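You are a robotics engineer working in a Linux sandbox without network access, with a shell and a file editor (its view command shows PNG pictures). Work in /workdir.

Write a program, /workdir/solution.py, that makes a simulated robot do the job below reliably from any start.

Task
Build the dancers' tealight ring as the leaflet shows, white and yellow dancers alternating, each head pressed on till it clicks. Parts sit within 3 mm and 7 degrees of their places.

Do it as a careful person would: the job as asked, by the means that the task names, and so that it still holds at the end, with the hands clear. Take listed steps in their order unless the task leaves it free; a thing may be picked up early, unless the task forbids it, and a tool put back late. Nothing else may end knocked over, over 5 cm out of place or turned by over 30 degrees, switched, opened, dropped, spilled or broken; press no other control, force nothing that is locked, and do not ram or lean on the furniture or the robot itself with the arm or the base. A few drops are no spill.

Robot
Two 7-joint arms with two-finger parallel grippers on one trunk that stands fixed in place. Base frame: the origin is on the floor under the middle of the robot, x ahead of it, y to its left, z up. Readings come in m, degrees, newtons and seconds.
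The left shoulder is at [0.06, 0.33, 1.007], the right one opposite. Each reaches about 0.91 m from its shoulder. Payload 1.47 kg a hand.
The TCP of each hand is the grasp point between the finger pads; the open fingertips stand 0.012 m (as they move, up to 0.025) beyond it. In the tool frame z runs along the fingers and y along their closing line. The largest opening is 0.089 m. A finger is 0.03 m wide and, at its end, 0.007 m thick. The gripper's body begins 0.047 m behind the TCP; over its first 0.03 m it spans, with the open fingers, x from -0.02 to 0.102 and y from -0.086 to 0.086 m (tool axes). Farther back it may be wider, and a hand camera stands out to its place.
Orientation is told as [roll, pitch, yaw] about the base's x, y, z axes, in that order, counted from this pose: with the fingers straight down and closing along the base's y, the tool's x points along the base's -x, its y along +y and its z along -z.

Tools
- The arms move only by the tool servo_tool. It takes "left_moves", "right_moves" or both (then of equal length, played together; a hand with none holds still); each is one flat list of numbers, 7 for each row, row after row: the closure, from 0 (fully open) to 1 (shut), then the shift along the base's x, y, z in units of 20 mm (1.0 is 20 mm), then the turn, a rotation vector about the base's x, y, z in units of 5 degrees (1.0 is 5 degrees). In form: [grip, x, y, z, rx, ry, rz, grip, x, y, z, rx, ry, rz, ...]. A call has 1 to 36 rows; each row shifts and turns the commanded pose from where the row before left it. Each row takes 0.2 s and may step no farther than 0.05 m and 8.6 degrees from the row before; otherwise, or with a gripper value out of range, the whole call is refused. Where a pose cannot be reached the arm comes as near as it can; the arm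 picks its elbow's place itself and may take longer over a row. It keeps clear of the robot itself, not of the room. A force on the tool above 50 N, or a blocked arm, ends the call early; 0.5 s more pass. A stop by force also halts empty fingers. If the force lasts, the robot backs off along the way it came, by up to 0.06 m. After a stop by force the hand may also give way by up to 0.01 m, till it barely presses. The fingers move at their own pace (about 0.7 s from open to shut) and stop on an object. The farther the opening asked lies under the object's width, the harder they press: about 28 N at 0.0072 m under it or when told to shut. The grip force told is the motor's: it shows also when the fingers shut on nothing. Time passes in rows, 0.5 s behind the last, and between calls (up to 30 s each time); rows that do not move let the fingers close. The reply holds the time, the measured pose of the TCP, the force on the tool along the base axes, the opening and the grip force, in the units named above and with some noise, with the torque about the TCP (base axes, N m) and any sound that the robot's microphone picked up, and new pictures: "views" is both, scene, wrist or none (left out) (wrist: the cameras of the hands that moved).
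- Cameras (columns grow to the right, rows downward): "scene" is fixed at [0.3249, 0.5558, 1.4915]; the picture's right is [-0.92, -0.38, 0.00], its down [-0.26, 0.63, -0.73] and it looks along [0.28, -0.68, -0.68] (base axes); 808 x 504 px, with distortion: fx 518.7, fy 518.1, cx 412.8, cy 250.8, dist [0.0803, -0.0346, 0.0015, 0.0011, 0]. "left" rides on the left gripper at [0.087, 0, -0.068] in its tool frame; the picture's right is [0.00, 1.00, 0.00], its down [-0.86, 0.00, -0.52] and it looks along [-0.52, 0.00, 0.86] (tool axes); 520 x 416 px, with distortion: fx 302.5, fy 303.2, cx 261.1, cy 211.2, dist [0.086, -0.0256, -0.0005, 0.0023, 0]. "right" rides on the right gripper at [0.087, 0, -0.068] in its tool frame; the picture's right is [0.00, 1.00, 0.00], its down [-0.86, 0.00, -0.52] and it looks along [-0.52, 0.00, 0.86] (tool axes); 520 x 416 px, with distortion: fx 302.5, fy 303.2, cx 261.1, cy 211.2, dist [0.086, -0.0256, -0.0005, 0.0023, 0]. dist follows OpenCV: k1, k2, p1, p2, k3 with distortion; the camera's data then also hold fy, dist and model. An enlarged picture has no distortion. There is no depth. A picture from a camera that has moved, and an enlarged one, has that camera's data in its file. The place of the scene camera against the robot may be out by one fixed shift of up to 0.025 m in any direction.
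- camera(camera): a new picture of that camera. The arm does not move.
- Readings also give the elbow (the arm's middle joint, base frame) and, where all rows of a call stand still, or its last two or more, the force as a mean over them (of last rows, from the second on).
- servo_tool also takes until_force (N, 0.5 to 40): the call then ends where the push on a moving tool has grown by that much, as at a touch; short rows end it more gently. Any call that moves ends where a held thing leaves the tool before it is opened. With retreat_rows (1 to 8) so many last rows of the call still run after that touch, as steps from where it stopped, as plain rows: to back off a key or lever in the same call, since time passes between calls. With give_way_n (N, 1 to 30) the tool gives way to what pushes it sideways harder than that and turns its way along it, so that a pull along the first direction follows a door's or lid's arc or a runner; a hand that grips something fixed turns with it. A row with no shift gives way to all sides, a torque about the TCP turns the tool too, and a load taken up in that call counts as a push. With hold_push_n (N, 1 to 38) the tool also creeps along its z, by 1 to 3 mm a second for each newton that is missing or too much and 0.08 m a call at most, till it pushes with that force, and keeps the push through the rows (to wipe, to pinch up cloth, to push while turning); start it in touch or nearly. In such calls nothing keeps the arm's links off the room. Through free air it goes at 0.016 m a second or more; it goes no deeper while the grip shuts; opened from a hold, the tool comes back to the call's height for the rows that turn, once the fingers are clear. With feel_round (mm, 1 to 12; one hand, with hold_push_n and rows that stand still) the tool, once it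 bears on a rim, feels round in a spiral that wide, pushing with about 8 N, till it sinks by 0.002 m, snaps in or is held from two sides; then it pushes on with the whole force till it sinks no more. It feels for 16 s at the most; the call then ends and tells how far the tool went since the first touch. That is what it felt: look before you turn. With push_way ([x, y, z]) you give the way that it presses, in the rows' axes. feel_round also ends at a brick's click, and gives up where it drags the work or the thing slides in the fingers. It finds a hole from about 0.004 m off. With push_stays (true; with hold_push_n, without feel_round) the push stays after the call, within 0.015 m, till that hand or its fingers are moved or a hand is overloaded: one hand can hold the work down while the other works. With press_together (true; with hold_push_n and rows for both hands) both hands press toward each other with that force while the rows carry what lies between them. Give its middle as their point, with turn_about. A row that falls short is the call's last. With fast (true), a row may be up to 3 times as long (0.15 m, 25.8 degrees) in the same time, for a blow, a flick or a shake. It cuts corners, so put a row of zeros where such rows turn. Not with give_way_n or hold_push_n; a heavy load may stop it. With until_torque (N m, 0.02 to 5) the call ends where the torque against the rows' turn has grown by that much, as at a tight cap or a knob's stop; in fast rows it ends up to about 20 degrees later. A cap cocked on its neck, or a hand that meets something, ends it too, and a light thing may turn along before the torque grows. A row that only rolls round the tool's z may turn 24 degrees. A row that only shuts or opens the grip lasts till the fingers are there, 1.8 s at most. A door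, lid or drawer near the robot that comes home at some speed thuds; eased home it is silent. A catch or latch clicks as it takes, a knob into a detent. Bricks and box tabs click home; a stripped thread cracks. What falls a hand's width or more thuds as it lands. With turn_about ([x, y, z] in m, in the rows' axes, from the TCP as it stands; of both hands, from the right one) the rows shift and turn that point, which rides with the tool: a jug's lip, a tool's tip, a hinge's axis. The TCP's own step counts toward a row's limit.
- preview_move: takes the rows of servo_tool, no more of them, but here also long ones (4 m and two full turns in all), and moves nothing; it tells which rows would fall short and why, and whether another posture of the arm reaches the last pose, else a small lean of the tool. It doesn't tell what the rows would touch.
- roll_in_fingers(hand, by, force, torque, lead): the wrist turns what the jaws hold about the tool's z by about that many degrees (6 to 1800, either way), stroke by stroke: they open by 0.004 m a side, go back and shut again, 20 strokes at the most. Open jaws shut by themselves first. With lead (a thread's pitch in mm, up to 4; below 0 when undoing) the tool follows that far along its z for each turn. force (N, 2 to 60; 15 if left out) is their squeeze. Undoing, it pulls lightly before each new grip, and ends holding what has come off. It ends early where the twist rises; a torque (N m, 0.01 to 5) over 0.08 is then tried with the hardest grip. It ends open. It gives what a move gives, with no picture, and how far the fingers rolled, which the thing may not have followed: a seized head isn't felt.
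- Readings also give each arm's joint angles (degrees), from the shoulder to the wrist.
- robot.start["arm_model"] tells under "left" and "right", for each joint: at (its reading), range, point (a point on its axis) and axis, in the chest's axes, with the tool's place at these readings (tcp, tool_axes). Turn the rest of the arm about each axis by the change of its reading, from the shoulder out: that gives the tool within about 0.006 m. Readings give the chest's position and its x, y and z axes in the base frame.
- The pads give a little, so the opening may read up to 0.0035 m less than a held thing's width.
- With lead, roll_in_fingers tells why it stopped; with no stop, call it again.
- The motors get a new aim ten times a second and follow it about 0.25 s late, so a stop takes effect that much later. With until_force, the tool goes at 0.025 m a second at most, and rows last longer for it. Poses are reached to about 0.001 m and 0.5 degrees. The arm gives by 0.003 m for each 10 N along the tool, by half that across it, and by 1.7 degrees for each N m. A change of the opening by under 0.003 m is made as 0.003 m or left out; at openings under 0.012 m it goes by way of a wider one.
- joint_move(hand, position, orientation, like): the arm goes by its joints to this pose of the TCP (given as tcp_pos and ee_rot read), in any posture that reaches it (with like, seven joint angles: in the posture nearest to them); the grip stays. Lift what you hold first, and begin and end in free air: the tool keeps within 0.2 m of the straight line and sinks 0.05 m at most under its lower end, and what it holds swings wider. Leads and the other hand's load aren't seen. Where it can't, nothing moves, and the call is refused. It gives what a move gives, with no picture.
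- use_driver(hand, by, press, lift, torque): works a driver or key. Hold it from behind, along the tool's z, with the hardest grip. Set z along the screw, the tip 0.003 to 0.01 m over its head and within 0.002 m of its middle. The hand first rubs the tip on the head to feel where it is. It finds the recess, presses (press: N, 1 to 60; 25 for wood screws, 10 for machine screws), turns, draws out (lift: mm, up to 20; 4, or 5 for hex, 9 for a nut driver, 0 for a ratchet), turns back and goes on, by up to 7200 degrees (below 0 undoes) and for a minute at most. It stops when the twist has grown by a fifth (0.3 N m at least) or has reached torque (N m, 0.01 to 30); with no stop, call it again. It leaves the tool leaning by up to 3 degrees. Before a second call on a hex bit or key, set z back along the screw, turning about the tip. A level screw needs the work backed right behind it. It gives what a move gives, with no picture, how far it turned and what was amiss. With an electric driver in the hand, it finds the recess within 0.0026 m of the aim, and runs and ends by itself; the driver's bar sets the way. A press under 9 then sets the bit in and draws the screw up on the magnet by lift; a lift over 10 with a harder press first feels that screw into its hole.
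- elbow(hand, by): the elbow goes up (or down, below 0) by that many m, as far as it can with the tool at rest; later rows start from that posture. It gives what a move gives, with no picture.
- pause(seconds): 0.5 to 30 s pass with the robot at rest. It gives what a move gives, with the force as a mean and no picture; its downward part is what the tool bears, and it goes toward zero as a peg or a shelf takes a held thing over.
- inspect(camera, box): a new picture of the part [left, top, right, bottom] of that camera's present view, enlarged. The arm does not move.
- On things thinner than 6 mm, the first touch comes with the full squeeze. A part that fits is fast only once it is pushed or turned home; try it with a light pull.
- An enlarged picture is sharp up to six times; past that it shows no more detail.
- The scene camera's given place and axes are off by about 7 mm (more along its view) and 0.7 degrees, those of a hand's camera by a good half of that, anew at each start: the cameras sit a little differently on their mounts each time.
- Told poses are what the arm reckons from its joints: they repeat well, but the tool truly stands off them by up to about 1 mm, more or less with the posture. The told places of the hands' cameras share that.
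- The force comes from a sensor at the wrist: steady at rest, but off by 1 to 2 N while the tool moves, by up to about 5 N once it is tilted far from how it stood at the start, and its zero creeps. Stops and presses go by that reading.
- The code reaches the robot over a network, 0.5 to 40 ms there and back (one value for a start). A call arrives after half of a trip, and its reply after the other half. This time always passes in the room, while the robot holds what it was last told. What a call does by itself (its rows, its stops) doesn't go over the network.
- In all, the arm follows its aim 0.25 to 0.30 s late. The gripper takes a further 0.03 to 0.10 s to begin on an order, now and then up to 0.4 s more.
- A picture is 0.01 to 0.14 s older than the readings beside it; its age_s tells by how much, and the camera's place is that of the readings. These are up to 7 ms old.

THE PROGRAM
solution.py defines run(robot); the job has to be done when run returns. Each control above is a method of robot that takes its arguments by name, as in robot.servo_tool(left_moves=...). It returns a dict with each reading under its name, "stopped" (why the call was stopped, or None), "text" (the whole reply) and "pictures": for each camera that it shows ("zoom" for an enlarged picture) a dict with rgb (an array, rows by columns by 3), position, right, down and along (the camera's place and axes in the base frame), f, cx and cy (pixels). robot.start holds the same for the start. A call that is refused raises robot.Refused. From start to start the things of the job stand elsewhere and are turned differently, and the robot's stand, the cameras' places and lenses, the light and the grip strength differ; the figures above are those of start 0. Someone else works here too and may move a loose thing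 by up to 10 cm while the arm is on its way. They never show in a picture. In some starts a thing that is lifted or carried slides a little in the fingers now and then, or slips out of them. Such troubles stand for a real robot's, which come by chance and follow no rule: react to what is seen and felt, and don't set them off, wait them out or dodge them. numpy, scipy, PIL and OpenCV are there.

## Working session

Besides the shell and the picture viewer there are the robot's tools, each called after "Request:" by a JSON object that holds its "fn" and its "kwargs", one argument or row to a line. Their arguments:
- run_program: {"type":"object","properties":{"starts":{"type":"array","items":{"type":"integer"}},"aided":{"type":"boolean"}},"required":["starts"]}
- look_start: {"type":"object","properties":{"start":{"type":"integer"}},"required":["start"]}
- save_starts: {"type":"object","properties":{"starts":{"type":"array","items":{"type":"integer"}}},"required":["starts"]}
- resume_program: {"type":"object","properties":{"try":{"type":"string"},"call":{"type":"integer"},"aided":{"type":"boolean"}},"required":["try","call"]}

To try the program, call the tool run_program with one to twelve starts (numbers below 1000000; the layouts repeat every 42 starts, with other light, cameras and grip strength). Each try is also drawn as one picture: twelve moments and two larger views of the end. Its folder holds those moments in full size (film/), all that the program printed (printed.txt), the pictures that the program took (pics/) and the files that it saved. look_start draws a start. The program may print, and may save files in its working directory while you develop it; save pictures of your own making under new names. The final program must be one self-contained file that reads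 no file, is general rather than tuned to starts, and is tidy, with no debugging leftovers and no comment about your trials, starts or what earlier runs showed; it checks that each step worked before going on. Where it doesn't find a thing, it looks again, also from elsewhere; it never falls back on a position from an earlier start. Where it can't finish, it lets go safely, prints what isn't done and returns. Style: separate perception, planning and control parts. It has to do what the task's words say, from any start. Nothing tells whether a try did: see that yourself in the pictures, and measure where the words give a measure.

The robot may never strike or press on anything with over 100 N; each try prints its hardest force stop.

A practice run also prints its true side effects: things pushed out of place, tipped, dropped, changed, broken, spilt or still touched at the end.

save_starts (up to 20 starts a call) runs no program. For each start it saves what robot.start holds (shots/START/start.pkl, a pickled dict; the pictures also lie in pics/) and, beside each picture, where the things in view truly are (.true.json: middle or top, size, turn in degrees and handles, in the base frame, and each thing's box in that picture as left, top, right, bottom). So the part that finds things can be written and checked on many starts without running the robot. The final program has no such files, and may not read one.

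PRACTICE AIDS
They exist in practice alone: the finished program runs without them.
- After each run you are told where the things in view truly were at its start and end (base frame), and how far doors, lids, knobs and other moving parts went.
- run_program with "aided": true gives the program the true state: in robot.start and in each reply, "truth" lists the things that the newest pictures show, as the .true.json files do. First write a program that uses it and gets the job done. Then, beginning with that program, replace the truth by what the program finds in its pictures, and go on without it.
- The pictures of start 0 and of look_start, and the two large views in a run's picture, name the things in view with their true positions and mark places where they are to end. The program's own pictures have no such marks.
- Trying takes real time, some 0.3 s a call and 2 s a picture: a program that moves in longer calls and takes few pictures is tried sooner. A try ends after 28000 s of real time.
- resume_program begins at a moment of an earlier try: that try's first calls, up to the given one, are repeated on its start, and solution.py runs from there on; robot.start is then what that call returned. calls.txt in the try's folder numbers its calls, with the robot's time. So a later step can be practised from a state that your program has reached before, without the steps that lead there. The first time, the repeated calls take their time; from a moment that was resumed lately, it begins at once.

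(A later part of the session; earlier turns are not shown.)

```bash
cd /workdir && cat src/h_job.py
```

```text
# ======================================================================================
# The job: the leaflet's steps, each checked before the next.
# ======================================================================================

class Job:
    SETBACKS, FAILURES_IN_A_ROW, PRESSES = 30, 10, 3
    SHOTS = {"left": [(0.44, 0.33), (0.70, 0.33)],
             "right": [(0.44, -0.325), (0.70, -0.325), (0.70, 0.0), (0.46, 0.0)]}

    def __init__(self, robot):
        self.arms = [Arm(robot, hand) for hand in ("left", "right")]
        self.scene = self.planner = None
        self.surveys = self.setbacks = self.failures = 0
        self.acquainted = self.unsure = self.has_room = False
        self.lost = None
        self.unpressed, self.clicked, self.doubted = [], set(), set()

    def count_failures(self, count):
        self.failures = count
        if self.planner:
            self.planner.restlessness = 25 * max(0, count - 1)

    # Getting about

    def rise(self, arm):
        """Draws a hand straight up out of the things on the table."""
        airway = self.planner.present_airway(arm)
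        lift = airway.lift(arm.pose)
        if lift > 6 * MM:
            hover = airway.hover(arm.pose)
            arm.move(hover.pose if hover else arm.pose.shifted(UP * lift), within=6 * MM)

    def fly(self, arm, stand):
        self.rise(arm)
        shift, twist = arm.misses(stand.pose)
        if shift > 3 * MM or twist > 2:
            for stop in self.planner.present_airway(arm).route(stand):
                arm.swing(stop)

    def travel(self, arm, stand):
        """Takes one arm to a stand, with the other out of its way."""
        for other in self.arms:
            if other is not arm:
                self.fly(other, other.home)
        self.fly(arm, stand)

    # Looking

    def survey(self):
        """Pictures of the whole table from high above; each time from slightly elsewhere."""
        offset = (X_AXIS + UP) * 0.02 * (self.surveys % 3) + UP * 1.2
        self.surveys += 1
        rot, views = level_tool(0, 31), []
        for arm in self.arms:
            for x, y in self.SHOTS[arm.hand]:
                tool = Pose(offset + (x, y, 0) - rot @ CAMERA.pos, rot)
                angles = arm.kinematics.solve(tool)
                if angles is not None:
                    arm.swing(Stand(tool, angles))
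                    views.append(arm.look())
            arm.swing(arm.home)
        return views

    def get_to_know(self):
        """Maps the table, finds the disc, sets both cameras right on it and lists the parts."""
        for arm in self.arms:
            if self.planner:
                self.fly(arm, arm.home)
            else:
                arm.swing(arm.home)
        views = self.survey()
        for arm in self.arms:
            learn_table_tint([view for view in views if view.eye is arm.eye])
        self.scene = Scene(views)
        self.scene.find_disc(views)
        self.planner = Planner(self.scene, self.arms)
        for arm in reversed(self.arms):
            stands = self.planner.all_round(arm, self.scene.disc.middle)
            self.scene.disc = calibrate(self.looks(arm, stands), self.scene.disc)
        self.scene.table = Table(views)
        self.take_stock(views)
        self.scene.table.add_rails(self.scene.loose)

    def looks(self, arm, stands, *enlarged):
        views = []
        for stand in stands:
            self.travel(arm, stand)
            views.append(arm.look(*enlarged))
        if not views:
            raise Trouble(f"the {arm.hand} camera has nowhere to look from")
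        return views

    def take_stock(self, views, ring_views=()):
        """Lists the loose parts; what is not found standing is sought toppled as well."""
        scene, table, centre = self.scene, self.scene.table, self.scene.disc.middle
        scene.loose, parts, aslant = [], [], []
        if scene.needed(WHITE) + scene.needed(YELLOW):
            arm, sides = self.planner.arms_for(table.rack)[0], (150, 180, 210, 120, 240)
            stands = self.planner.lookouts(arm, Thing(WHITE, Pose(table.rack)), sides, 0.34, 35)
            aslant = self.looks(arm, list(stands.values())[:3])
        for shape in (HOLDER, TEALIGHT, TUBE, WHITE, YELLOW, HEAD):
            where = (views, table.low, table.high)
            racked = (aslant, table.rack - 0.2, table.rack + 0.2)
            found = scene.sought(shape, *(racked if isinstance(shape, Dancer) else where), False)
            if shape is self.lost or len(found) < scene.needed(shape):
                found += scene.sought(shape, *where, True)
                if ring_views:
                    found += scene.sought(shape, ring_views, centre - 0.12, centre + 0.12, True)
                if isinstance(shape, Dancer):
                    found += scene.sought(shape, *racked, True) + scene.sought(shape, *where, False)
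            parts += found
        scene.list_loose(parts)

    def check_ring(self):
        """Looks the ring over from two sides, notes which parts sit in it and gives the pictures."""
        scene = self.scene
        above = Thing(TUBE, scene.disc.pose.shifted(UP * 0.06))
        arm, stands = self.planner.two_lookouts(above, distances=(0.26, 0.32))
        views = self.looks(arm, stands, scene.disc.middle + UP * 0.04, 0.22)
        scene.follow_disc(views)
        empty = scene.empty_seats()
        for seat in reversed(SEATS):
            if seat not in empty and not scene.is_shaded(seat) and not scene.holds(seat, views):
                self.strike_off(seat)
        for seat in empty:
            if seat.base in (None, *scene.filled) and scene.holds(seat, views, SURE):
                self.tick_off(seat)
        return views

    def tick_off(self, seat):
        self.scene.filled.append(seat)
        if seat in PEGS and seat not in self.clicked:
            self.unpressed += [seat] * self.PRESSES

    def strike_off(self, seat):
        self.scene.filled.remove(seat)
        self.unpressed = [other for other in self.unpressed if other is not seat]
        self.doubted.add(seat)

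    def examine(self, part):
        """Looks at a loose part from two sides; gives it as it really lies, or None."""
        arm, stands = self.planner.two_lookouts(part)
        views = self.looks(arm, stands, part.middle, part.shape.height + 0.045)
        seen = self.scene.studied(part, views)
        if seen.score < SURE:
            seen = None
        elif seen.shape is HEAD:
            for arm, stand in self.planner.end_lookouts(seen) if abs(seen.lean - 90) < 45 else ():
                views += self.looks(arm, [stand], seen.middle, 0.06)
            seen = with_hole_known(seen, views)
        self.scene.replace(part, seen)
        return seen

    def choose(self, shape):
        """A loose part of this kind, examined: one that is in the ring's way, else the likeliest."""
        def merit(part):
            return part.score + 0.1 * (part.lean < 20) + crowds(part, [self.scene.disc.middle])

        while True:
            parts = [part for part in self.scene.loose if part.shape is shape]
            if not parts:
                raise Trouble(f"no loose {shape.name} is in sight", shape)
            part = self.examine(max(parts, key=merit))
            if part:
                return part

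    def check_grip(self, arm, view):
        """Finds how the held part lies in the fingers."""
        part = in_hand(arm.load(), view)
        arm.held = arm.held._replace(part=Thing(part.shape, arm.pose.inverse() @ part.pose, part.score))

    # Handling

    def pick(self, part, transfer):
        arm, grip, approach = transfer.arm, transfer.grip, transfer.pick
        shape, pose = part.shape, part.pose
        turned = pose.inverse() @ approach.part
        back = pose.axis if part.lean < 25 else UP
        back = back * depth_in_hand(shape, grip, back @ approach.part.rot)
        self.rise(arm)
        arm.open_to(transfer.opening)
        self.travel(arm, approach.hover)
        for near in (False, True):
            if near:
                arm.move((pose @ turned @ grip.tool).shifted(back + UP * 8 * MM))
            view = arm.look(pose.to_world(shape.middle), shape.height + shape.width + 0.02)
            pose = self.scene.confirmed(part, pose, view)
        pose = pose @ turned
        arm.move((pose @ grip.tool).shifted(back), within=1.5 * MM)
        arm.move(pose @ grip.tool, guarded=True, within=1.5 * MM)
        arm.shut()
        if abs(arm.opening + MM - grip.width) > 3 * MM:
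            arm.open_to(transfer.opening)
            raise Trouble(f"the fingers did not close on the {shape.name}")
        arm.held = Held(Thing(shape, squared(arm.pose.inverse() @ pose, shape)), arm.opening)
        self.scene.replace(part)
        if shape is not DISC:
            arm.line(arm.pose.shifted(UP * 0.015), pace=4 * MM)
            self.rise(arm)
            self.check_grip(arm, arm.look(arm.load().middle, shape.height + shape.width))

    def let_go(self, arm, opening):
        arm.open_to(opening)
        arm.move(arm.pose.shifted(UP * 0.02), within=6 * MM)

    def set_down(self, arm, approach):
        """Stands the held part on the table."""
        self.travel(arm, approach.hover)
        shape = arm.held.part.shape
        self.check_grip(arm, arm.look(arm.load().middle, shape.height + shape.width))
        tool = approach.part @ arm.held.part.pose.inverse()
        arm.move(tool.shifted(UP * 6 * MM))
        arm.line(tool, touch=3)
        part = Thing(shape, approach.part, 1.0)
        arm.open_to(arm.opening + 5 * MM)
        self.let_go(arm, arm.opening + 6 * MM)
        self.scene.loose.append(part)
        return part

    def put_aside(self, part, kept_clear, seat=None):
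        """Moves a part to a free spot, upright or at least on its side; tells whether it could."""
        transfer = self.planner.aside(part, kept_clear, seat)
        if transfer:
            self.pick(part, transfer)
            self.set_down(transfer.arm, transfer.put)
        return bool(transfer)

    def unblock(self, part):
        """Takes away the nearest of the loose things that hem a part in."""
        others = [other for other in self.scene.loose
                  if other is not part and apart(other.middle, part.middle) < 0.13]
        for other in sorted(others, key=lambda other: apart(other.middle, part.middle)):
            other = self.examine(other)
            if other and self.put_aside(other, [self.scene.disc.middle, part.middle]):
                return
        raise Trouble(f"no hand can take the {part.shape.name}")

    def make_room(self):
        """Clears the space round the disc and brings the disc within reach of the hands."""
        scene, start = self.scene, self.scene.disc.pose.pos
        place = start if scene.filled else self.planner.disc_place()
        moving, way = apart(start, place) > MM, np.linspace(start, place, 5)
        due = [] if moving else [seat.shape for seat in scene.empty_seats()[:1]]
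        for part in [part for part in scene.loose if part.shape not in due and crowds(part, way)]:
            part = self.examine(part)
            if part and not self.put_aside(part, way) and crowds(part, way, margin=0):
                return self.unblock(part)
        if moving:
            self.move_disc(place)
        self.has_room = True

    def move_disc(self, place):
        disc = self.scene.disc
        transfer = self.planner.shifting(place)
        arm = transfer.arm
        self.pick(disc, transfer)
        lift = UP * 12 * MM
        shift = at_height(place - disc.pose.pos, 0)
        arm.line(arm.pose.shifted(lift), pace=4 * MM)
        arm.move(arm.pose.shifted(shift))
        arm.press(3, 1.6)
        self.scene.disc = Thing(DISC, disc.pose.shifted(shift))
        arm.open_to(transfer.opening)
        self.rise(arm)
        self.scene.follow_disc([arm.look()])

    def insert(self, arm, seat, approach):
        """Takes the held part to its seat, looking at both on the way down, and lets it in."""
        scene, shape = self.scene, seat.shape
        self.travel(arm, approach.hover)
        turned = Pose(rot=scene.at_seat(seat).pose.rot.T @ approach.part.rot)
        for height in (0.016, 2.5 * MM):
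            view = arm.look()
            self.check_grip(arm, view)
            goal = scene.aim(seat, view, arm.load()) @ turned
            arm.move(goal.shifted(UP * (seat.depth + height)) @ arm.held.part.pose.inverse(),
                     guarded=height < 0.01, within=MM if height < 0.01 else 2.5 * MM)

        def missing():
            return arm.load().pose.pos[2] - goal.pos[2]

        clicks = arm.clicks
        arm.press(3 if shape is HEAD else 5, (2.0 if shape is HEAD else 1.2) + 50 * seat.depth)
        if missing() > seat.depth - 3 * MM:
            arm.press(6, 0.4, feel_round=4)
        if missing() > seat.depth - 3 * MM:
            raise Trouble(f"the {shape.name} does not go in")
        if shape is not TEALIGHT and missing() > 2.5 * MM:
            arm.press(10, 1.0)
        self.let_go(arm, arm.opening + 2 * Planner.RELEASE + MM)
        self.clicked.discard(seat)
        self.tick_off(seat)
        if arm.clicks > clicks:
            self.note_click(seat)
        scene.loose = [part for part in scene.loose if scene.needed(part.shape)]
        self.rise(arm)
        self.check_seat(seat, [arm.look(scene.at_seat(seat).middle, shape.height + shape.width + 0.02)])

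    def check_seat(self, seat, views):
        if not self.scene.holds(seat, views):
            self.strike_off(seat)
            raise Trouble(f"the {seat.shape.name} does not sit in its place", seat.shape)
        self.count_failures(0)

    def click(self, seat):
        """Presses a head on with the shut fingertips."""
        arm, approach = self.planner.pressing(seat)
        self.travel(arm, approach.hover)
        arm.shut()
        before = self.scene.at_seat(seat).middle
        self.scene.follow_disc([arm.look()])
        arm.move(approach.tool.shifted(self.scene.at_seat(seat).middle - before), guarded=True, within=MM)
        self.unpressed.remove(seat)
        if arm.press_till_click():
            self.note_click(seat)

    def note_click(self, seat):
        self.clicked.add(seat)
        self.unpressed = [other for other in self.unpressed if other is not seat]

    def fill(self, seat):
        """One of the leaflet's steps; a part that cannot go straight to its seat is set right first."""
        part = self.choose(seat.shape)
        transfer = self.planner.transfer(part, self.planner.onto_seat(seat))
        if transfer:
            self.pick(part, transfer)
            return self.insert(transfer.arm, seat, transfer.put)
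        if not self.put_aside(part, [self.scene.disc.middle], seat):
            self.unblock(part)
        self.count_failures(self.failures + 1)

    def carry_on(self, arm):
        """Goes on with a part that is still in the hand after a setback."""
        part, planner, seat = arm.load(), self.planner, self.scene.empty_seats()[0]
        put = (seat.shape is part.shape and self.failures % 2 and self.has_room
               and planner.placing(arm, part.shape, arm.grip(), planner.onto_seat(seat), planner.space()))
        if put:
            self.insert(arm, seat, put)
        else:
            self.unload(arm)

    def unload(self, arm):
        """Sets the held part down on a free spot."""
        part, planner = arm.load(), self.planner
        for targets in planner.onto_free_spots(part, [self.scene.disc.middle]):
            put = planner.placing(arm, part.shape, arm.grip(), targets, planner.space())
            if put:
                return self.set_down(arm, put)
        raise Trouble(f"there is no place to put the {part.shape.name}")

    def look_again(self):
        """After a setback: hands out of the way, then a new look at whatever may have changed."""
        scene, before = self.scene, self.scene.disc
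        for arm in self.arms:
            self.rise(arm)
        arm = next((arm for arm in self.arms if arm.held), None)
        if arm:
            stands = self.planner.all_round(arm, before.middle, distances=(0.38, 0.34))
            scene.find_disc(self.looks(arm, stands[2:3] or stands[:1]))
        else:
            for arm in self.arms:
                self.fly(arm, arm.home)
            views = self.survey()
            scene.find_disc(views)
            self.take_stock(views, self.check_ring())
            scene.loose += [Thing(seat.shape, scene.at_seat(seat).pose, 1.0)
                            for seat in scene.empty_seats() if seat in self.doubted]
            self.doubted.clear()
        self.has_room = self.has_room and bool(arm) and apart(before.middle, scene.disc.middle) < 0.02

    def step(self):
        """Does the next thing that is needed; tells whether there was any."""
        holding = next((arm for arm in self.arms if arm.held), None)
        if not self.acquainted:
            self.get_to_know()
            self.acquainted, self.unsure = True, False
        elif self.unsure:
            self.look_again()
            self.unsure = False
        elif holding:
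            self.carry_on(holding)
        elif not self.has_room:
            self.make_room()
        elif self.unpressed:
            self.click(self.unpressed[0])
        elif self.scene.empty_seats():
            self.fill(self.scene.empty_seats()[0])
        else:
            self.check_ring()
            if self.scene.empty_seats():
                raise Trouble("a part has left its place")
            return False
        return True

    def withdraw(self, arm):
        """Puts down whatever a hand still holds and takes the hand clear of the table."""
        if arm.held:
            try:
                self.unload(arm)
            except Trouble:
                arm.lower_and_open()
        if self.planner:
            self.fly(arm, arm.home)

    def report(self, checked):
        empty = self.scene.empty_seats() if self.scene else SEATS
        for name, count in collections.Counter(seat.shape.name for seat in empty).items():
            print(f"Not done: {count} x {name} still to be fitted.")
        silent = [seat for seat in PEGS if seat not in empty and seat not in self.clicked]
        if silent:
            print(f"Not done: {len(silent)} x head not heard to click.")
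        if not empty and not silent:
            print("The ring is built." if checked else "Not done: the last check of the ring.")

    def work(self):
        done = False
        while not done and self.setbacks < self.SETBACKS and self.failures < self.FAILURES_IN_A_ROW:
            try:
                done = not self.step()
            except Trouble as trouble:
                print(f"Setback: {trouble}.")
                self.setbacks += 1
                self.count_failures(self.failures + 1)
                self.unsure = True
                self.lost = trouble.shape or self.lost
        for arm in sorted(self.arms, key=lambda arm: arm.held is not None):
            try:
                self.withdraw(arm)
            except Trouble as trouble:
                print(f"Not done: the {arm.hand} hand is not back at rest, as {trouble}.")
        self.report(done)


def run(robot):
    Job(robot).work()
```

```bash
cd /workdir && cat src/f_plan.py
```

```text
# ======================================================================================
# Planning: postures, free space, viewpoints, grips and places to put things.
# ======================================================================================

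Stand = collections.namedtuple("Stand", "pose angles")
Grip = collections.namedtuple("Grip", "tool width cost")
Approach = collections.namedtuple("Approach", "part tool hover cost")
Transfer = collections.namedtuple("Transfer", "arm grip opening pick put cost")


class Kinematics:
    """One arm's joints. Postures keep the elbow up, where it stays away from the wall."""

    FREE = [0, 1, 3, 4, 5, 6]
    SPARE_REACH, SPARE_ANGLE = 8 * MM, 8
    HOUSING = 0.058

    def __init__(self, start, hand):
        model = start["arm_model"][hand]
        chest = Pose(start["chest position"], np.array(start["chest axes"]).T)
        self.rest, self.limits = np.array(model["at"]), np.array(model["range"])
        self.points = chest.to_world(model["point"])
        self.axes = unit(np.array(model["axis"]) @ chest.rot.T)
        self.tool = chest @ Pose(model["tcp"], np.array(model["tool_axes"]).T)
        self.shoulder, elbow, wrist = self.points[[1, 3, 5]]
        self.span = np.linalg.norm(elbow - self.shoulder) + np.linalg.norm(wrist - elbow)
        offset = self.tool.to_local(wrist)
        self.wrist_back, self.wrist_aside = -offset[2], np.hypot(*offset[:2])

    def chain(self, angles):
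        """The tool's pose and each joint's point and axis."""
        rot, pos = np.eye(3), np.zeros(3)
        points, axes = np.empty((2, 7, 3))
        for k, change in enumerate(np.radians(angles - self.rest)):
            points[k], axes[k] = rot @ self.points[k] + pos, rot @ self.axes[k]
            rot = rot @ spin(self.axes[k] * change)
            pos = points[k] - rot @ self.points[k]
        return Pose(pos, rot) @ self.tool, points, axes

    def links(self, angles):
        """The middles of balls that cover the arm; the elbow's housing stands out sideways."""
        _, points, axes = self.chain(angles)
        housing, points = points[3] - self.HOUSING * axes[3], points[[1, 3, 5, 6]]
        return np.vstack([housing, points[1:], dotted(points[:-1], points[1:], 0.06)[0]])

    def reach_left(self, pose):
        shoulder = pose.to_local(self.shoulder)
        return self.span - np.hypot(np.hypot(*shoulder[:2]) - self.wrist_aside,
                                    shoulder[2] + self.wrist_back)

    def solve(self, pose):
        """The joint angles for a pose, or None."""
        if self.reach_left(pose) < self.SPARE_REACH:
            return None
        sense = np.sign(self.axes[0, 2])
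        outward = bearing(pose.pos - self.wrist_back * pose.axis - self.shoulder)
        roll = wrap(outward - bearing(swing_onto(pose.axis, -UP) @ pose.rot[:, 0]))
        lean = np.degrees(np.arctan2(pose.axis @ heading(outward), -pose.axis[2]))
        angles = np.array([sense * outward, 10, 0, 100, 0, 70 - lean, sense * roll])
        for _ in range(30):
            tool, points, axes = self.chain(angles)
            miss = np.append(pose.pos - tool.pos, 0.3 * np.radians(turn_between(tool.rot, pose.rot)))
            if np.abs(miss).max() < 1e-4:
                angles[6] = wrap(angles[6])
                inside = np.abs(angles - self.limits.mean(axis=1)) < np.ptp(self.limits, axis=1) / 2 \
                    - self.SPARE_ANGLE
                return angles if inside.all() and abs(angles[4]) < 100 else None
            slopes = np.vstack([np.cross(axes, tool.pos - points).T, 0.3 * axes.T])[:, self.FREE]
            step = np.linalg.solve(slopes.T @ slopes + 1e-5 * np.eye(6), slopes.T @ miss)
            angles[self.FREE] += np.degrees(step * min(1, 0.4 / np.abs(step).max()))
        return None


class Space:
    """A map of how high things stand, widened by several margins."""

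    MARGINS = np.array([2, 4, 8, 12, 18]) * MM
    AMPLE = 2
    LINK_SIDE, LINK_BELOW = 0.085, 0.065

    def __init__(self, table, things, least_height=0.0):
        heights = np.maximum(table.ground, np.float32(least_height))
        for thing in things:
            cloud = thing.cloud
            np.maximum.at(heights, map_cells(cloud), cloud[:, 2].astype(np.float32))

        def widened(margin):
            return cv2.dilate(heights, np.ones((2 * round(margin / CELL) + 1,) * 2, np.uint8))

        self.heights = np.array([widened(margin) for margin in self.MARGINS])
        self.for_links = widened(self.LINK_SIDE)

    def room(self, tool, opening):
        """How well a hand clears everything: from AMPLE down to 0, or -1 if it touches."""
        points, bulky = hand_points(round(opening, 3))
        points = tool.to_world(points)
        rows, columns = map_cells(points)
        for level in range(self.AMPLE, -1, -1):
            if (points[:, 2] > self.heights[level + 2 * bulky, rows, columns] + 1.2 * MM).all():
                return level
        return -1

    def clears(self, points):
        return bool((points[:, 2] > self.heights[self.AMPLE][map_cells(points)]).all())

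    def clears_links(self, links):
        return bool((links[:, 2] - self.LINK_BELOW > self.for_links[map_cells(links)]).all())


class Airway:
    """Where an arm may swing about freely: above all loose things, off leaflet, wall and robot."""

    SIGHT = turn(Y_AXIS, 9) @ CAMERA.axis

    def __init__(self, arm, space, other_links, opening, load=None):
        self.kinematics, self.space, self.other_links = arm.kinematics, space, other_links
        self.now, self.home, self.opening = arm.angles, arm.home.angles, opening
        self.load = np.empty((0, 3)) if load is None else load.cloud[::7]

    def allows(self, tool, angles, level=Space.AMPLE):
        links = self.kinematics.links(angles)
        gaps = np.linalg.norm(np.vstack([links, tool.pos])[:, None] - self.other_links, axis=2)
        return (self.space.room(tool, self.opening) >= level and self.space.clears_links(links)
                and self.space.clears(tool.to_world(self.load)) and gaps.min() > 0.19)

    def stand(self, tool):
        """The tool's pose with its posture, if the arm may be there."""
        angles = self.kinematics.solve(tool)
        return Stand(tool, angles) if angles is not None and self.allows(tool, angles) else None

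    def is_open(self, start, end):
        count = int(np.abs(end - start)[:6].max() / 2.5 + abs(end - start)[6] / 12) + 3
        return all(self.allows(self.kinematics.chain(angles)[0], angles, level=1)
                   for angles in np.linspace(start, end, count)[1:-1])

    def route(self, goal):
        """Stands that lead to the goal; the arm draws up toward its rest as far as need be."""
        folding = np.array([0, 1, 1, 1, 1, 1, 0])
        for share in (0, 0.12, 0.3, 0.6, 1):
            first, last = (angles + share * folding * (self.home - angles)
                           for angles in (self.now, goal.angles))
            for stops in ([(first + last) / 2], [first, last]) if share else ([],):
                way = [self.now, *stops, goal.angles]
                if all(self.is_open(a, b) for a, b in zip(way, way[1:])):
                    return [Stand(self.kinematics.chain(stop)[0], stop) for stop in stops] + [goal]
        raise Trouble("there is no free way for the arm")

    def lift(self, tool):
        """How far the hand must rise for itself and its load to be well above all loose things."""
        points = np.vstack([hand_points(round(self.opening, 3))[0], self.load])
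        return CLUTTER + 14 * MM - tool.to_world(points)[:, 2].min()

    def hover(self, tool):
        """A stand above a working pose, drawn in a little if the arm is too short."""
        above = tool.shifted(UP * max(self.lift(tool), 0.01))
        inward = unit(at_height(self.kinematics.shoulder - tool.pos, 0))
        stands = (self.stand(above.shifted(inward * pull * MM)) for pull in (0, 10, 20, 30))
        return next((stand for stand in stands if stand), None)

    def aimed(self, point, rots, distance):
        """The first stand, of the hand turned in these ways, that has a point in clear view."""
        stands = (self.stand(Pose(point - rot @ (CAMERA.pos + self.SIGHT * distance), rot))
                  for rot in rots)
        return next((stand for stand in stands if stand), None)

    def viewpoint(self, point, way, distance):
        """A stand from which the camera sees a point from the given direction."""
        rot = swing_onto(FINGERS_DOWN @ self.SIGHT, -way) @ FINGERS_DOWN
        rots = sorted((turn(way, roll) @ rot for roll in range(0, 360, 20)), key=lambda rot: rot[2, 2])
        return self.aimed(point, [rot for rot in rots if rot[2, 2] < -0.45], distance)

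    def effort(self, stand, after=None):
        change = stand.angles - (after.angles if after else self.now)
        return float(np.abs(change * (1, 1, 1, 1, 1, 0.7, 0.3)).max())


def level_tool(side, pitch):
    """The hand pointing down with its camera to one side, then pitched to raise the camera."""
    return turn(UP, side - 180) @ turn(Y_AXIS, pitch) @ FINGERS_DOWN


def edge_grips():
    """Ways to hold a dancer by its edges; if it lies, with the fingers' foremost corners."""
    elbow, elbow_height = Dancer.ELBOWS
    result = []
    for pitch in (0, 15, -15):
        rot = level_tool(90, pitch)
        on_pads = UP * (fingertips(2 * elbow) - 1.5 * MM)
        result.append(Grip(Pose(UP * (elbow_height - 6 * MM) - rot @ on_pads, rot), 2 * elbow, 30))
    for (rank, (half, height)), short, pitch, sense in itertools.product(
            enumerate((Dancer.ELBOWS, Dancer.FOOT)), (1.6, 3.2), (30, 40, 50, 60, 75, 90, 110, 130), (1, -1)):
        rot = level_tool(90, sense * pitch)
        points, bulky = hand_points(round(2 * half, 3))
        points, toward = points[~bulky] @ rot.T, np.sign(rot[1, 2])
        depths = toward * points[:, 1]
        corner = points[depths > depths.max() - 4 * MM, 2].mean()
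        pos = UP * (height - corner) + Y_AXIS * toward * (Dancer.THICKNESS / 2 - short * MM - depths.max())
        result.append(Grip(Pose(pos, rot), 2 * half, 15 + 30 * rank + 10 * short + 0.3 * abs(pitch - 60)))
    return result


@functools.lru_cache(maxsize=None)
def grips(shape):
    """Ways to hold a part across its axis or by its faces, the surest first.

    Each names a point on the axis, how far behind the fingertips it lies on the pads,
    how far off their middle, and the hand's pitch. The disc is held between rim and recess.
    """
    if shape is DISC:
        width = 61 * MM
        return [Grip(Pose((0, 49 * MM, 10.5 * MM + fingertips(width)), FINGERS_DOWN), width, 0)]
    width = Dancer.THICKNESS if isinstance(shape, Dancer) else shape.width
    pitches = (0, 15, 30, 45, 55, -15, -30, -45, -55)
    spots, asides, pitches = {
        HEAD: ([(9.5, 6.5), (9.5, 4), (7, 4), (12, 4)], (0, 5, -5, 8, -8), pitches + (60, 65)),
        HOLDER: ([(18, 6), (12, 6)], (0, 6, -6), pitches),
        TEALIGHT: ([(20, 5), (14, 6)], (0, 6, -6), pitches),
        TUBE: ([(60, 14), (45, 14)], (0,), pitches),
    }.get(shape, ([(66, 9)], (0,), (0, 12, 24, 45, -12, -24, -45)))
    result = edge_grips() if isinstance(shape, Dancer) else []
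    for (rank, (height, depth)), aside, pitch in itertools.product(enumerate(spots), asides, pitches):
        rot = level_tool(180, pitch)
        on_pads = np.array([aside * MM, 0, fingertips(width) - depth * MM])
        result.append(Grip(Pose(UP * height * MM - rot @ on_pads, rot), width,
                           10 * rank + 2 * abs(aside) + 0.1 * abs(pitch)))
    if isinstance(shape, Round):
        result += [grip._replace(tool=grip.tool.turned(turn(X_AXIS, 180), shape.middle)) for grip in result]
    return sorted(result, key=lambda grip: grip.cost)


def depth_in_hand(shape, grip, back):
    """How far the hand must draw back, in a direction of the part's frame, to be clear of it."""
    hand = grip.tool.to_world(hand_points(round(grip.width, 3))[0])
    return (shape.cloud @ back).max() - (hand @ back).min() + 2 * MM


def alike_poses(shape, pose):
    """The poses in which a part looks and fits the same."""
    if isinstance(shape, Dancer):
        return [pose, pose @ Pose(rot=turn(UP, 180))]
    level = np.cross(pose.axis, UP)
    start = bearing(level @ pose.rot) + 90 if np.linalg.norm(level) > 0.05 else 0
    return [pose @ Pose(rot=turn(UP, start + yaw)) for yaw in range(0, 360, 15)]


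def is_handy(tool):
    """Whether a hand points down, by 22 degrees at least, with its fingers about level."""
    return tool.rot[2, 2] < -0.375 and abs(tool.rot[2, 1]) < 0.4


def best_approach(airway, space, parts, grip, gap):
    """The easiest way to have the hand, with this grip, at one of the part's rated poses."""
    kinematics, rated = airway.kinematics, []
    for part, extra in parts:
        tool = part @ grip.tool
        if not is_handy(tool) or kinematics.reach_left(tool) < kinematics.SPARE_REACH:
            continue
        tilt, reach = angle_between(tool.axis, -UP), kinematics.reach_left(tool)
        room = space.room(tool, grip.width + 2 * gap)
        if room >= 0 and space.room(tool, grip.width) >= 0:
            roll = abs(wrap(bearing(tool.pos - kinematics.shoulder) - bearing(tool.rot[:, 0])))
            cost = (extra + 0.6 * tilt + 15 * (Space.AMPLE - room) + max(0, 0.03 - reach) / MM
                    + 0.03 * roll + 0.5 * max(0, roll - 140) + 40 * abs(tool.rot[2, 1]))
            cost += 20 * max(0, -tool.pos[1] * np.sign(kinematics.shoulder[1]))
            rated.append((cost, len(rated), part, tool))
    for cost, _, part, tool in sorted(rated)[:12]:
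        angles = kinematics.solve(tool)
        if angles is None or not space.clears_links(kinematics.links(angles)):
            continue
        hover = airway.hover(tool)
        if hover and np.abs(hover.angles - angles).max() < 45:
            return Approach(part, tool, hover, cost)
    return None


def elbow_room(shape):
    """How far from the disc's middle a loose part must lie for the hand to get at it."""
    return DISC.width / 2 + shape.width / 2 + 16 * MM


def crowds(part, centres, margin=16 * MM):
    """Whether a loose part is too near a disc at any of these places; racked dancers never are."""
    gaps = np.linalg.norm((part.cloud[:, None] - np.array(centres))[..., :2], axis=-1)
    margin *= 3 if isinstance(part.shape, Dancer) else 1
    return bool(gaps.min() < DISC.width / 2 + margin) and not is_racked(part)


class Planner:
    """Chooses arms, viewpoints, grips and places for the scene as it is known."""

    GAPS, RELEASE = (10 * MM, 5 * MM, 3 * MM), 5 * MM

    def __init__(self, scene, arms):
        self.scene, self.arms = scene, arms
        self.sky = Space(scene.table, [scene.leaflet] if scene.leaflet else [], CLUTTER)
        self.dice, self.restlessness = np.random.default_rng(0), 0

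    def whim(self):
        """A chance cost, raised after failures so that other ways get tried."""
        return self.restlessness * self.dice.random()

    def space(self, but=None):
        return Space(self.scene.table, self.scene.things(but))

    def airway(self, arm, opening=WIDEST, load=None):
        other = next(other for other in self.arms if other is not arm)
        resting = np.vstack([other.kinematics.links(other.home.angles),
                             other.home.pose.to_world([np.zeros(3), CAMERA.pos])])
        return Airway(arm, self.sky, resting, opening, load)

    def present_airway(self, arm):
        return self.airway(arm, arm.opening, arm.held and arm.held.part)

    def arms_for(self, point):
        return sorted(self.arms, key=lambda arm: apart(arm.kinematics.shoulder, point))

    def all_round(self, arm, point, distances=(0.22, 0.28, 0.34)):
        """Stands that show a point with the hand turned every way, from near and far."""
        airway, stands = self.present_airway(arm), []
        outward = bearing(point - arm.kinematics.shoulder)
        for k, roll in enumerate((-150, -90, -30, 30, 90, 150)):
            pitches = ((0, 15, 30, 45, 60), (45, 30, 60, 15, 0))[k % 2]
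            choices = (airway.aimed(point, [turn(heading(outward - 90), lean) @ level_tool(outward + roll, pitch)
                                            for pitch in pitches], distance)
                       for lean in (0, 20, 35) for distance in distances[::(1, -1, 1)[k % 3]])
            stands.append(next((stand for stand in choices if stand), None))
        return [stand for stand in stands if stand]

    def lookouts(self, arm, thing, sides, distance, slant, clear=True):
        """The stands, by side, that show a thing; if clear, with nothing in front of its middle."""
        airway, space, stands = self.present_airway(arm), self.space(but=thing), {}
        for side in sides:
            way = np.sin(np.radians(slant)) * heading(side) + np.cos(np.radians(slant)) * UP
            if not clear or space.clears(thing.middle + way * np.arange(0.02, distance, 4 * MM)[:, None]):
                stands[side] = airway.viewpoint(thing.middle, way, distance)
        return {side: stand for side, stand in stands.items() if stand}

    def two_lookouts(self, thing, distances=(0.23, 0.30)):
        """An arm and two stands that show a thing from sides about square to each other."""
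        sides = np.arange(0, 360, 30)
        if isinstance(thing.shape, Dancer) and thing.lean < 45:
            sides = bearing(thing.pose.rot[:, 0]) + np.arange(45, 360, 90)
        best, (near, far) = None, distances
        for distance, slant, clear in ((near, 38, True), (far, 38, True), (far, 20, True), (far, 20, False)):
            for arm in self.arms_for(thing.middle) if clear or not best else ():
                airway = self.present_airway(arm)
                stands = self.lookouts(arm, thing, sides, distance, slant, clear)
                for a, b in itertools.permutations(stands, 2):
                    skew = abs(abs(wrap(a - b)) - 90)
                    effort = airway.effort(stands[a]) + airway.effort(stands[b], after=stands[a])
                    cost = 10 * skew + effort + 300 * (38 - slant) / 18 + 4 * self.whim()
                    if best is None or cost < best[0]:
                        best = cost, arm, [stands[a], stands[b]]
                if best and best[0] < 300:
                    return best[1:]
        if best is None:
            raise Trouble(f"the {thing.shape.name} cannot be seen from near")
        return best[1:]

    def end_lookouts(self, head):
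        """An arm and a stand for each end of a lying head that can be seen squarely."""
        result = []
        for outward in (head.pose.axis, -head.pose.axis):
            sides = bearing(outward) + np.array([0, 20, -20])
            choices = ((arm, stand) for slant in (55, 42) for arm in self.arms_for(head.middle)
                       for stand in self.lookouts(arm, head, sides, 0.23, slant).values())
            result += itertools.islice(choices, 1)
        return result

    def onto_seat(self, seat):
        """Rated poses at a seat; the tealight is let go a little before it is home."""
        poses = alike_poses(seat.shape, self.scene.at_seat(seat).pose)
        lifts = (6, 9, 12) if seat.shape is TEALIGHT else (0,)
        targets = [(pose.shifted(UP * lift * MM), 4 * lift + self.whim())
                   for pose in poses for lift in lifts]
        return lambda grip: targets

    def onto_table(self, shape, rots, spots):
        """Rated poses on free spots, raised as far as the fingers need to clear the table."""
        def targets(grip):
            result = []
            for rot in rots:
                if not is_handy(Pose(rot=rot) @ grip.tool):
                    continue
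                pose = shape.resting(rot)
                lowest = (pose @ grip.tool).to_world(hand_points(round(grip.width, 3))[0])[:, 2].min()
                lift = max(0, 1.5 * MM - lowest)
                if lift < 8 * MM:
                    result += [(pose.shifted(spot + UP * lift), 8 * lift / MM + 3 * rank + self.whim())
                               for rank, spot in enumerate(spots)]
            return result
        return targets

    def onto_free_spots(self, part, kept_clear, seat=None):
        """Sets of targets on the table, the most useful first.

        These are upright ones from which a seat can be served, any upright ones, and lying
        ones from which the part can be stood up.
        """
        shape, space, spots = part.shape, self.space(but=part), self.free_spots(part, kept_clear)
        rots = [turn(UP, yaw) for yaw in range(0, 360, 30)]
        if seat:
            yield self.onto_table(shape, rots, [spot for spot in spots if self.transfer(
                Thing(shape, Pose(spot)), self.onto_seat(seat), space)])
        upright = self.onto_table(shape, rots, spots)
        yield upright
        ways = sorted(range(-150, 181, 30), key=lambda way: abs(way) + self.whim())
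        for way, spot in itertools.product(ways, spots):
            rot = turn(UP, way - 90) @ turn(X_AXIS, 90)
            if self.transfer(Thing(shape, shape.resting(rot).shifted(spot)), upright, space):
                rolls = (0, 180) if isinstance(shape, Dancer) else (90, 270)
                yield self.onto_table(shape, [rot @ turn(UP, roll) for roll in rolls], [spot])

    def taking(self, arm, shape, grip, starts, space, gap):
        airway = self.airway(arm, grip.width + 2 * gap, Thing(shape, grip.tool.inverse()))
        return best_approach(airway, space, starts, grip, gap)

    def placing(self, arm, shape, grip, targets, space):
        return self.taking(arm, shape, grip, targets(grip), space, self.RELEASE)

    def transfer(self, part, targets, space=None):
        """The easiest way for either arm to carry a part to one of the targets, or None."""
        space, best = space or self.space(but=part), None
        starts = [(pose, self.whim()) for pose in alike_poses(part.shape, part.pose)]
        fitting = [grip for grip in grips(part.shape)
                   if all(any(is_handy(pose @ grip.tool) for pose, _ in poses)
                          for poses in (starts, targets(grip)))]
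        for gap in self.GAPS:
            for grip, arm in itertools.product(fitting, self.arms_for(part.middle)):
                bound = best.cost - grip.cost if best else np.inf
                if bound <= 0:
                    break
                pick = self.taking(arm, part.shape, grip, starts, space, gap)
                put = pick and pick.cost < bound and self.placing(arm, part.shape, grip, targets, space)
                if put and pick.cost + put.cost < bound:
                    best = Transfer(arm, grip, grip.width + 2 * gap, pick, put,
                                    grip.cost + pick.cost + put.cost)
            if best:
                return best
        return None

    def aside(self, part, kept_clear, seat=None):
        """A way to carry a part to a free spot, or None."""
        space, starts = self.space(but=part), [(pose, 0) for pose in alike_poses(part.shape, part.pose)]
        if not any(self.taking(arm, part.shape, grip, starts, space, self.GAPS[-1])
                   for grip in grips(part.shape) for arm in self.arms):
            return None
        transfers = (self.transfer(part, targets, space)
                     for targets in self.onto_free_spots(part, kept_clear, seat))
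        return next((transfer for transfer in transfers if transfer), None)

    def shifting(self, place):
        """A way to carry the disc to a place without turning it."""
        disc, (grip,), gap = self.scene.disc, grips(DISC), 8.5 * MM
        space, choices = self.space(but=disc), []
        for arm, pose, flip in itertools.product(self.arms, alike_poses(DISC, disc.pose), (0, 180)):
            held = grip._replace(tool=grip.tool @ Pose(rot=turn(UP, flip)))
            airway = self.airway(arm, grip.width + 2 * gap)
            pick = best_approach(airway, space, [(pose, 0)], held, gap)
            put = pick and best_approach(airway, space, [(Pose(place, pose.rot), 0)], held, gap)
            if put:
                choices.append(Transfer(arm, held, grip.width + 2 * gap, pick, put, pick.cost + put.cost))
        if not choices:
            raise Trouble("no hand can move the disc")
        return min(choices, key=lambda transfer: transfer.cost)

    def pressing(self, seat):
        """An arm and its approach for bearing straight down on a head with the shut fingertips."""
        head, space, choices = self.scene.at_seat(seat), self.space(), []
        grip = Grip(Pose(UP * (HEAD.height + 4 * MM + fingertips(0)), FINGERS_DOWN), 0, 0)
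        for arm in self.arms:
            poses = [(pose, 0.1 * np.linalg.norm(turn_between(arm.pose.rot, pose.rot @ FINGERS_DOWN))
                      + 30 * apart(arm.pose.pos, pose.pos) + self.whim())
                     for pose in alike_poses(HEAD, head.pose)]
            approach = best_approach(self.airway(arm, 0.03), space, poses, grip, 0)
            if approach:
                choices.append((approach.cost, len(choices), arm, approach))
        if not choices:
            raise Trouble("no hand reaches a head to press it on")
        return min(choices)[2:]

    def free_spots(self, part, kept_clear):
        """Level places with room for a part: the best few for either arm and for both."""
        table, radius = self.scene.table, max(part.shape.width, part.shape.height) / 2

        def distances(point):
            return np.linalg.norm((MAP - point)[..., :2], axis=-1)

        def depths(mask):
            return cv2.distanceTransform(mask.astype(np.uint8), cv2.DIST_L2, 5) * CELL

        window = np.ones((2 * int((radius + 14 * MM) / CELL) + 1,) * 2, np.uint8)
        level = cv2.morphologyEx(table.ground, cv2.MORPH_GRADIENT, window) < MM
        inland, gap = depths(table.top), depths(self.space(but=part).heights[0] < MAT + 2 * MM) - radius
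        good = level & (table.ground < MAT + MM) & (inland > 0.06) & (gap > 0.02)
        for point in kept_clear:
            good &= distances(point) > elbow_room(part.shape) + 0.03
        cost = 0.2 * distances(part.middle) + 3 * np.maximum(0, 0.07 - gap) + np.maximum(0, 0.12 - inland)
        strains = [2 * np.maximum(0, abs(distances(arm.kinematics.shoulder) - 0.5) - 0.08)
                   for arm in self.arms]
        spots = []
        for strain in (*strains, sum(strains)):
            spots += distinct([Thing(part.shape, Pose(point + UP * z), -price) for point, z, price
                               in zip(*(field[good][::7] for field in (MAP, table.ground, cost + strain)))],
                              2, 0.06)
        return [spot.pose.pos for spot in distinct(spots, 6, 0.03)]

    def disc_place(self):
        """Where the disc should stand so that the hands reach all its slots."""
        table, disc = self.scene.table, self.scene.disc

        slots = np.array([disc.pose.rot @ slot.pose.pos for slot in SLOTS])

        def spare(points, arm):
            far = np.linalg.norm((points[..., None, :] + slots - arm.shoulder)[..., :2], axis=-1).max(axis=-1)
            return arm.span + arm.wrist_aside - far

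        def strain(points):
            left, right = (spare(points, arm.kinematics) for arm in self.arms)
            return 10 * np.maximum(0, 0.04 - left) + 2 * np.maximum(0, 0.02 - right)

        if strain(disc.middle) < 0.1:
            return disc.pose.pos
        bare = (table.top & (table.ground < TABLE + MM)).astype(np.uint8)
        points = MAP[cv2.distanceTransform(bare, cv2.DIST_L2, 5) * CELL > DISC.width / 2 + 10 * MM][::7]
        points = np.vstack([points + UP * TABLE, disc.pose.pos])
        moved = np.linalg.norm(points - disc.pose.pos, axis=1)
        cost = strain(points) + 0.3 * moved + 0.05 * (moved > MM)
        for part in self.scene.loose:
            gap = np.linalg.norm((points - part.middle)[:, :2], axis=1) - elbow_room(part.shape)
            cost += (gap < 0) * (10 if isinstance(part.shape, Dancer) else 0.04)
        return points[cost.argmin()]
```

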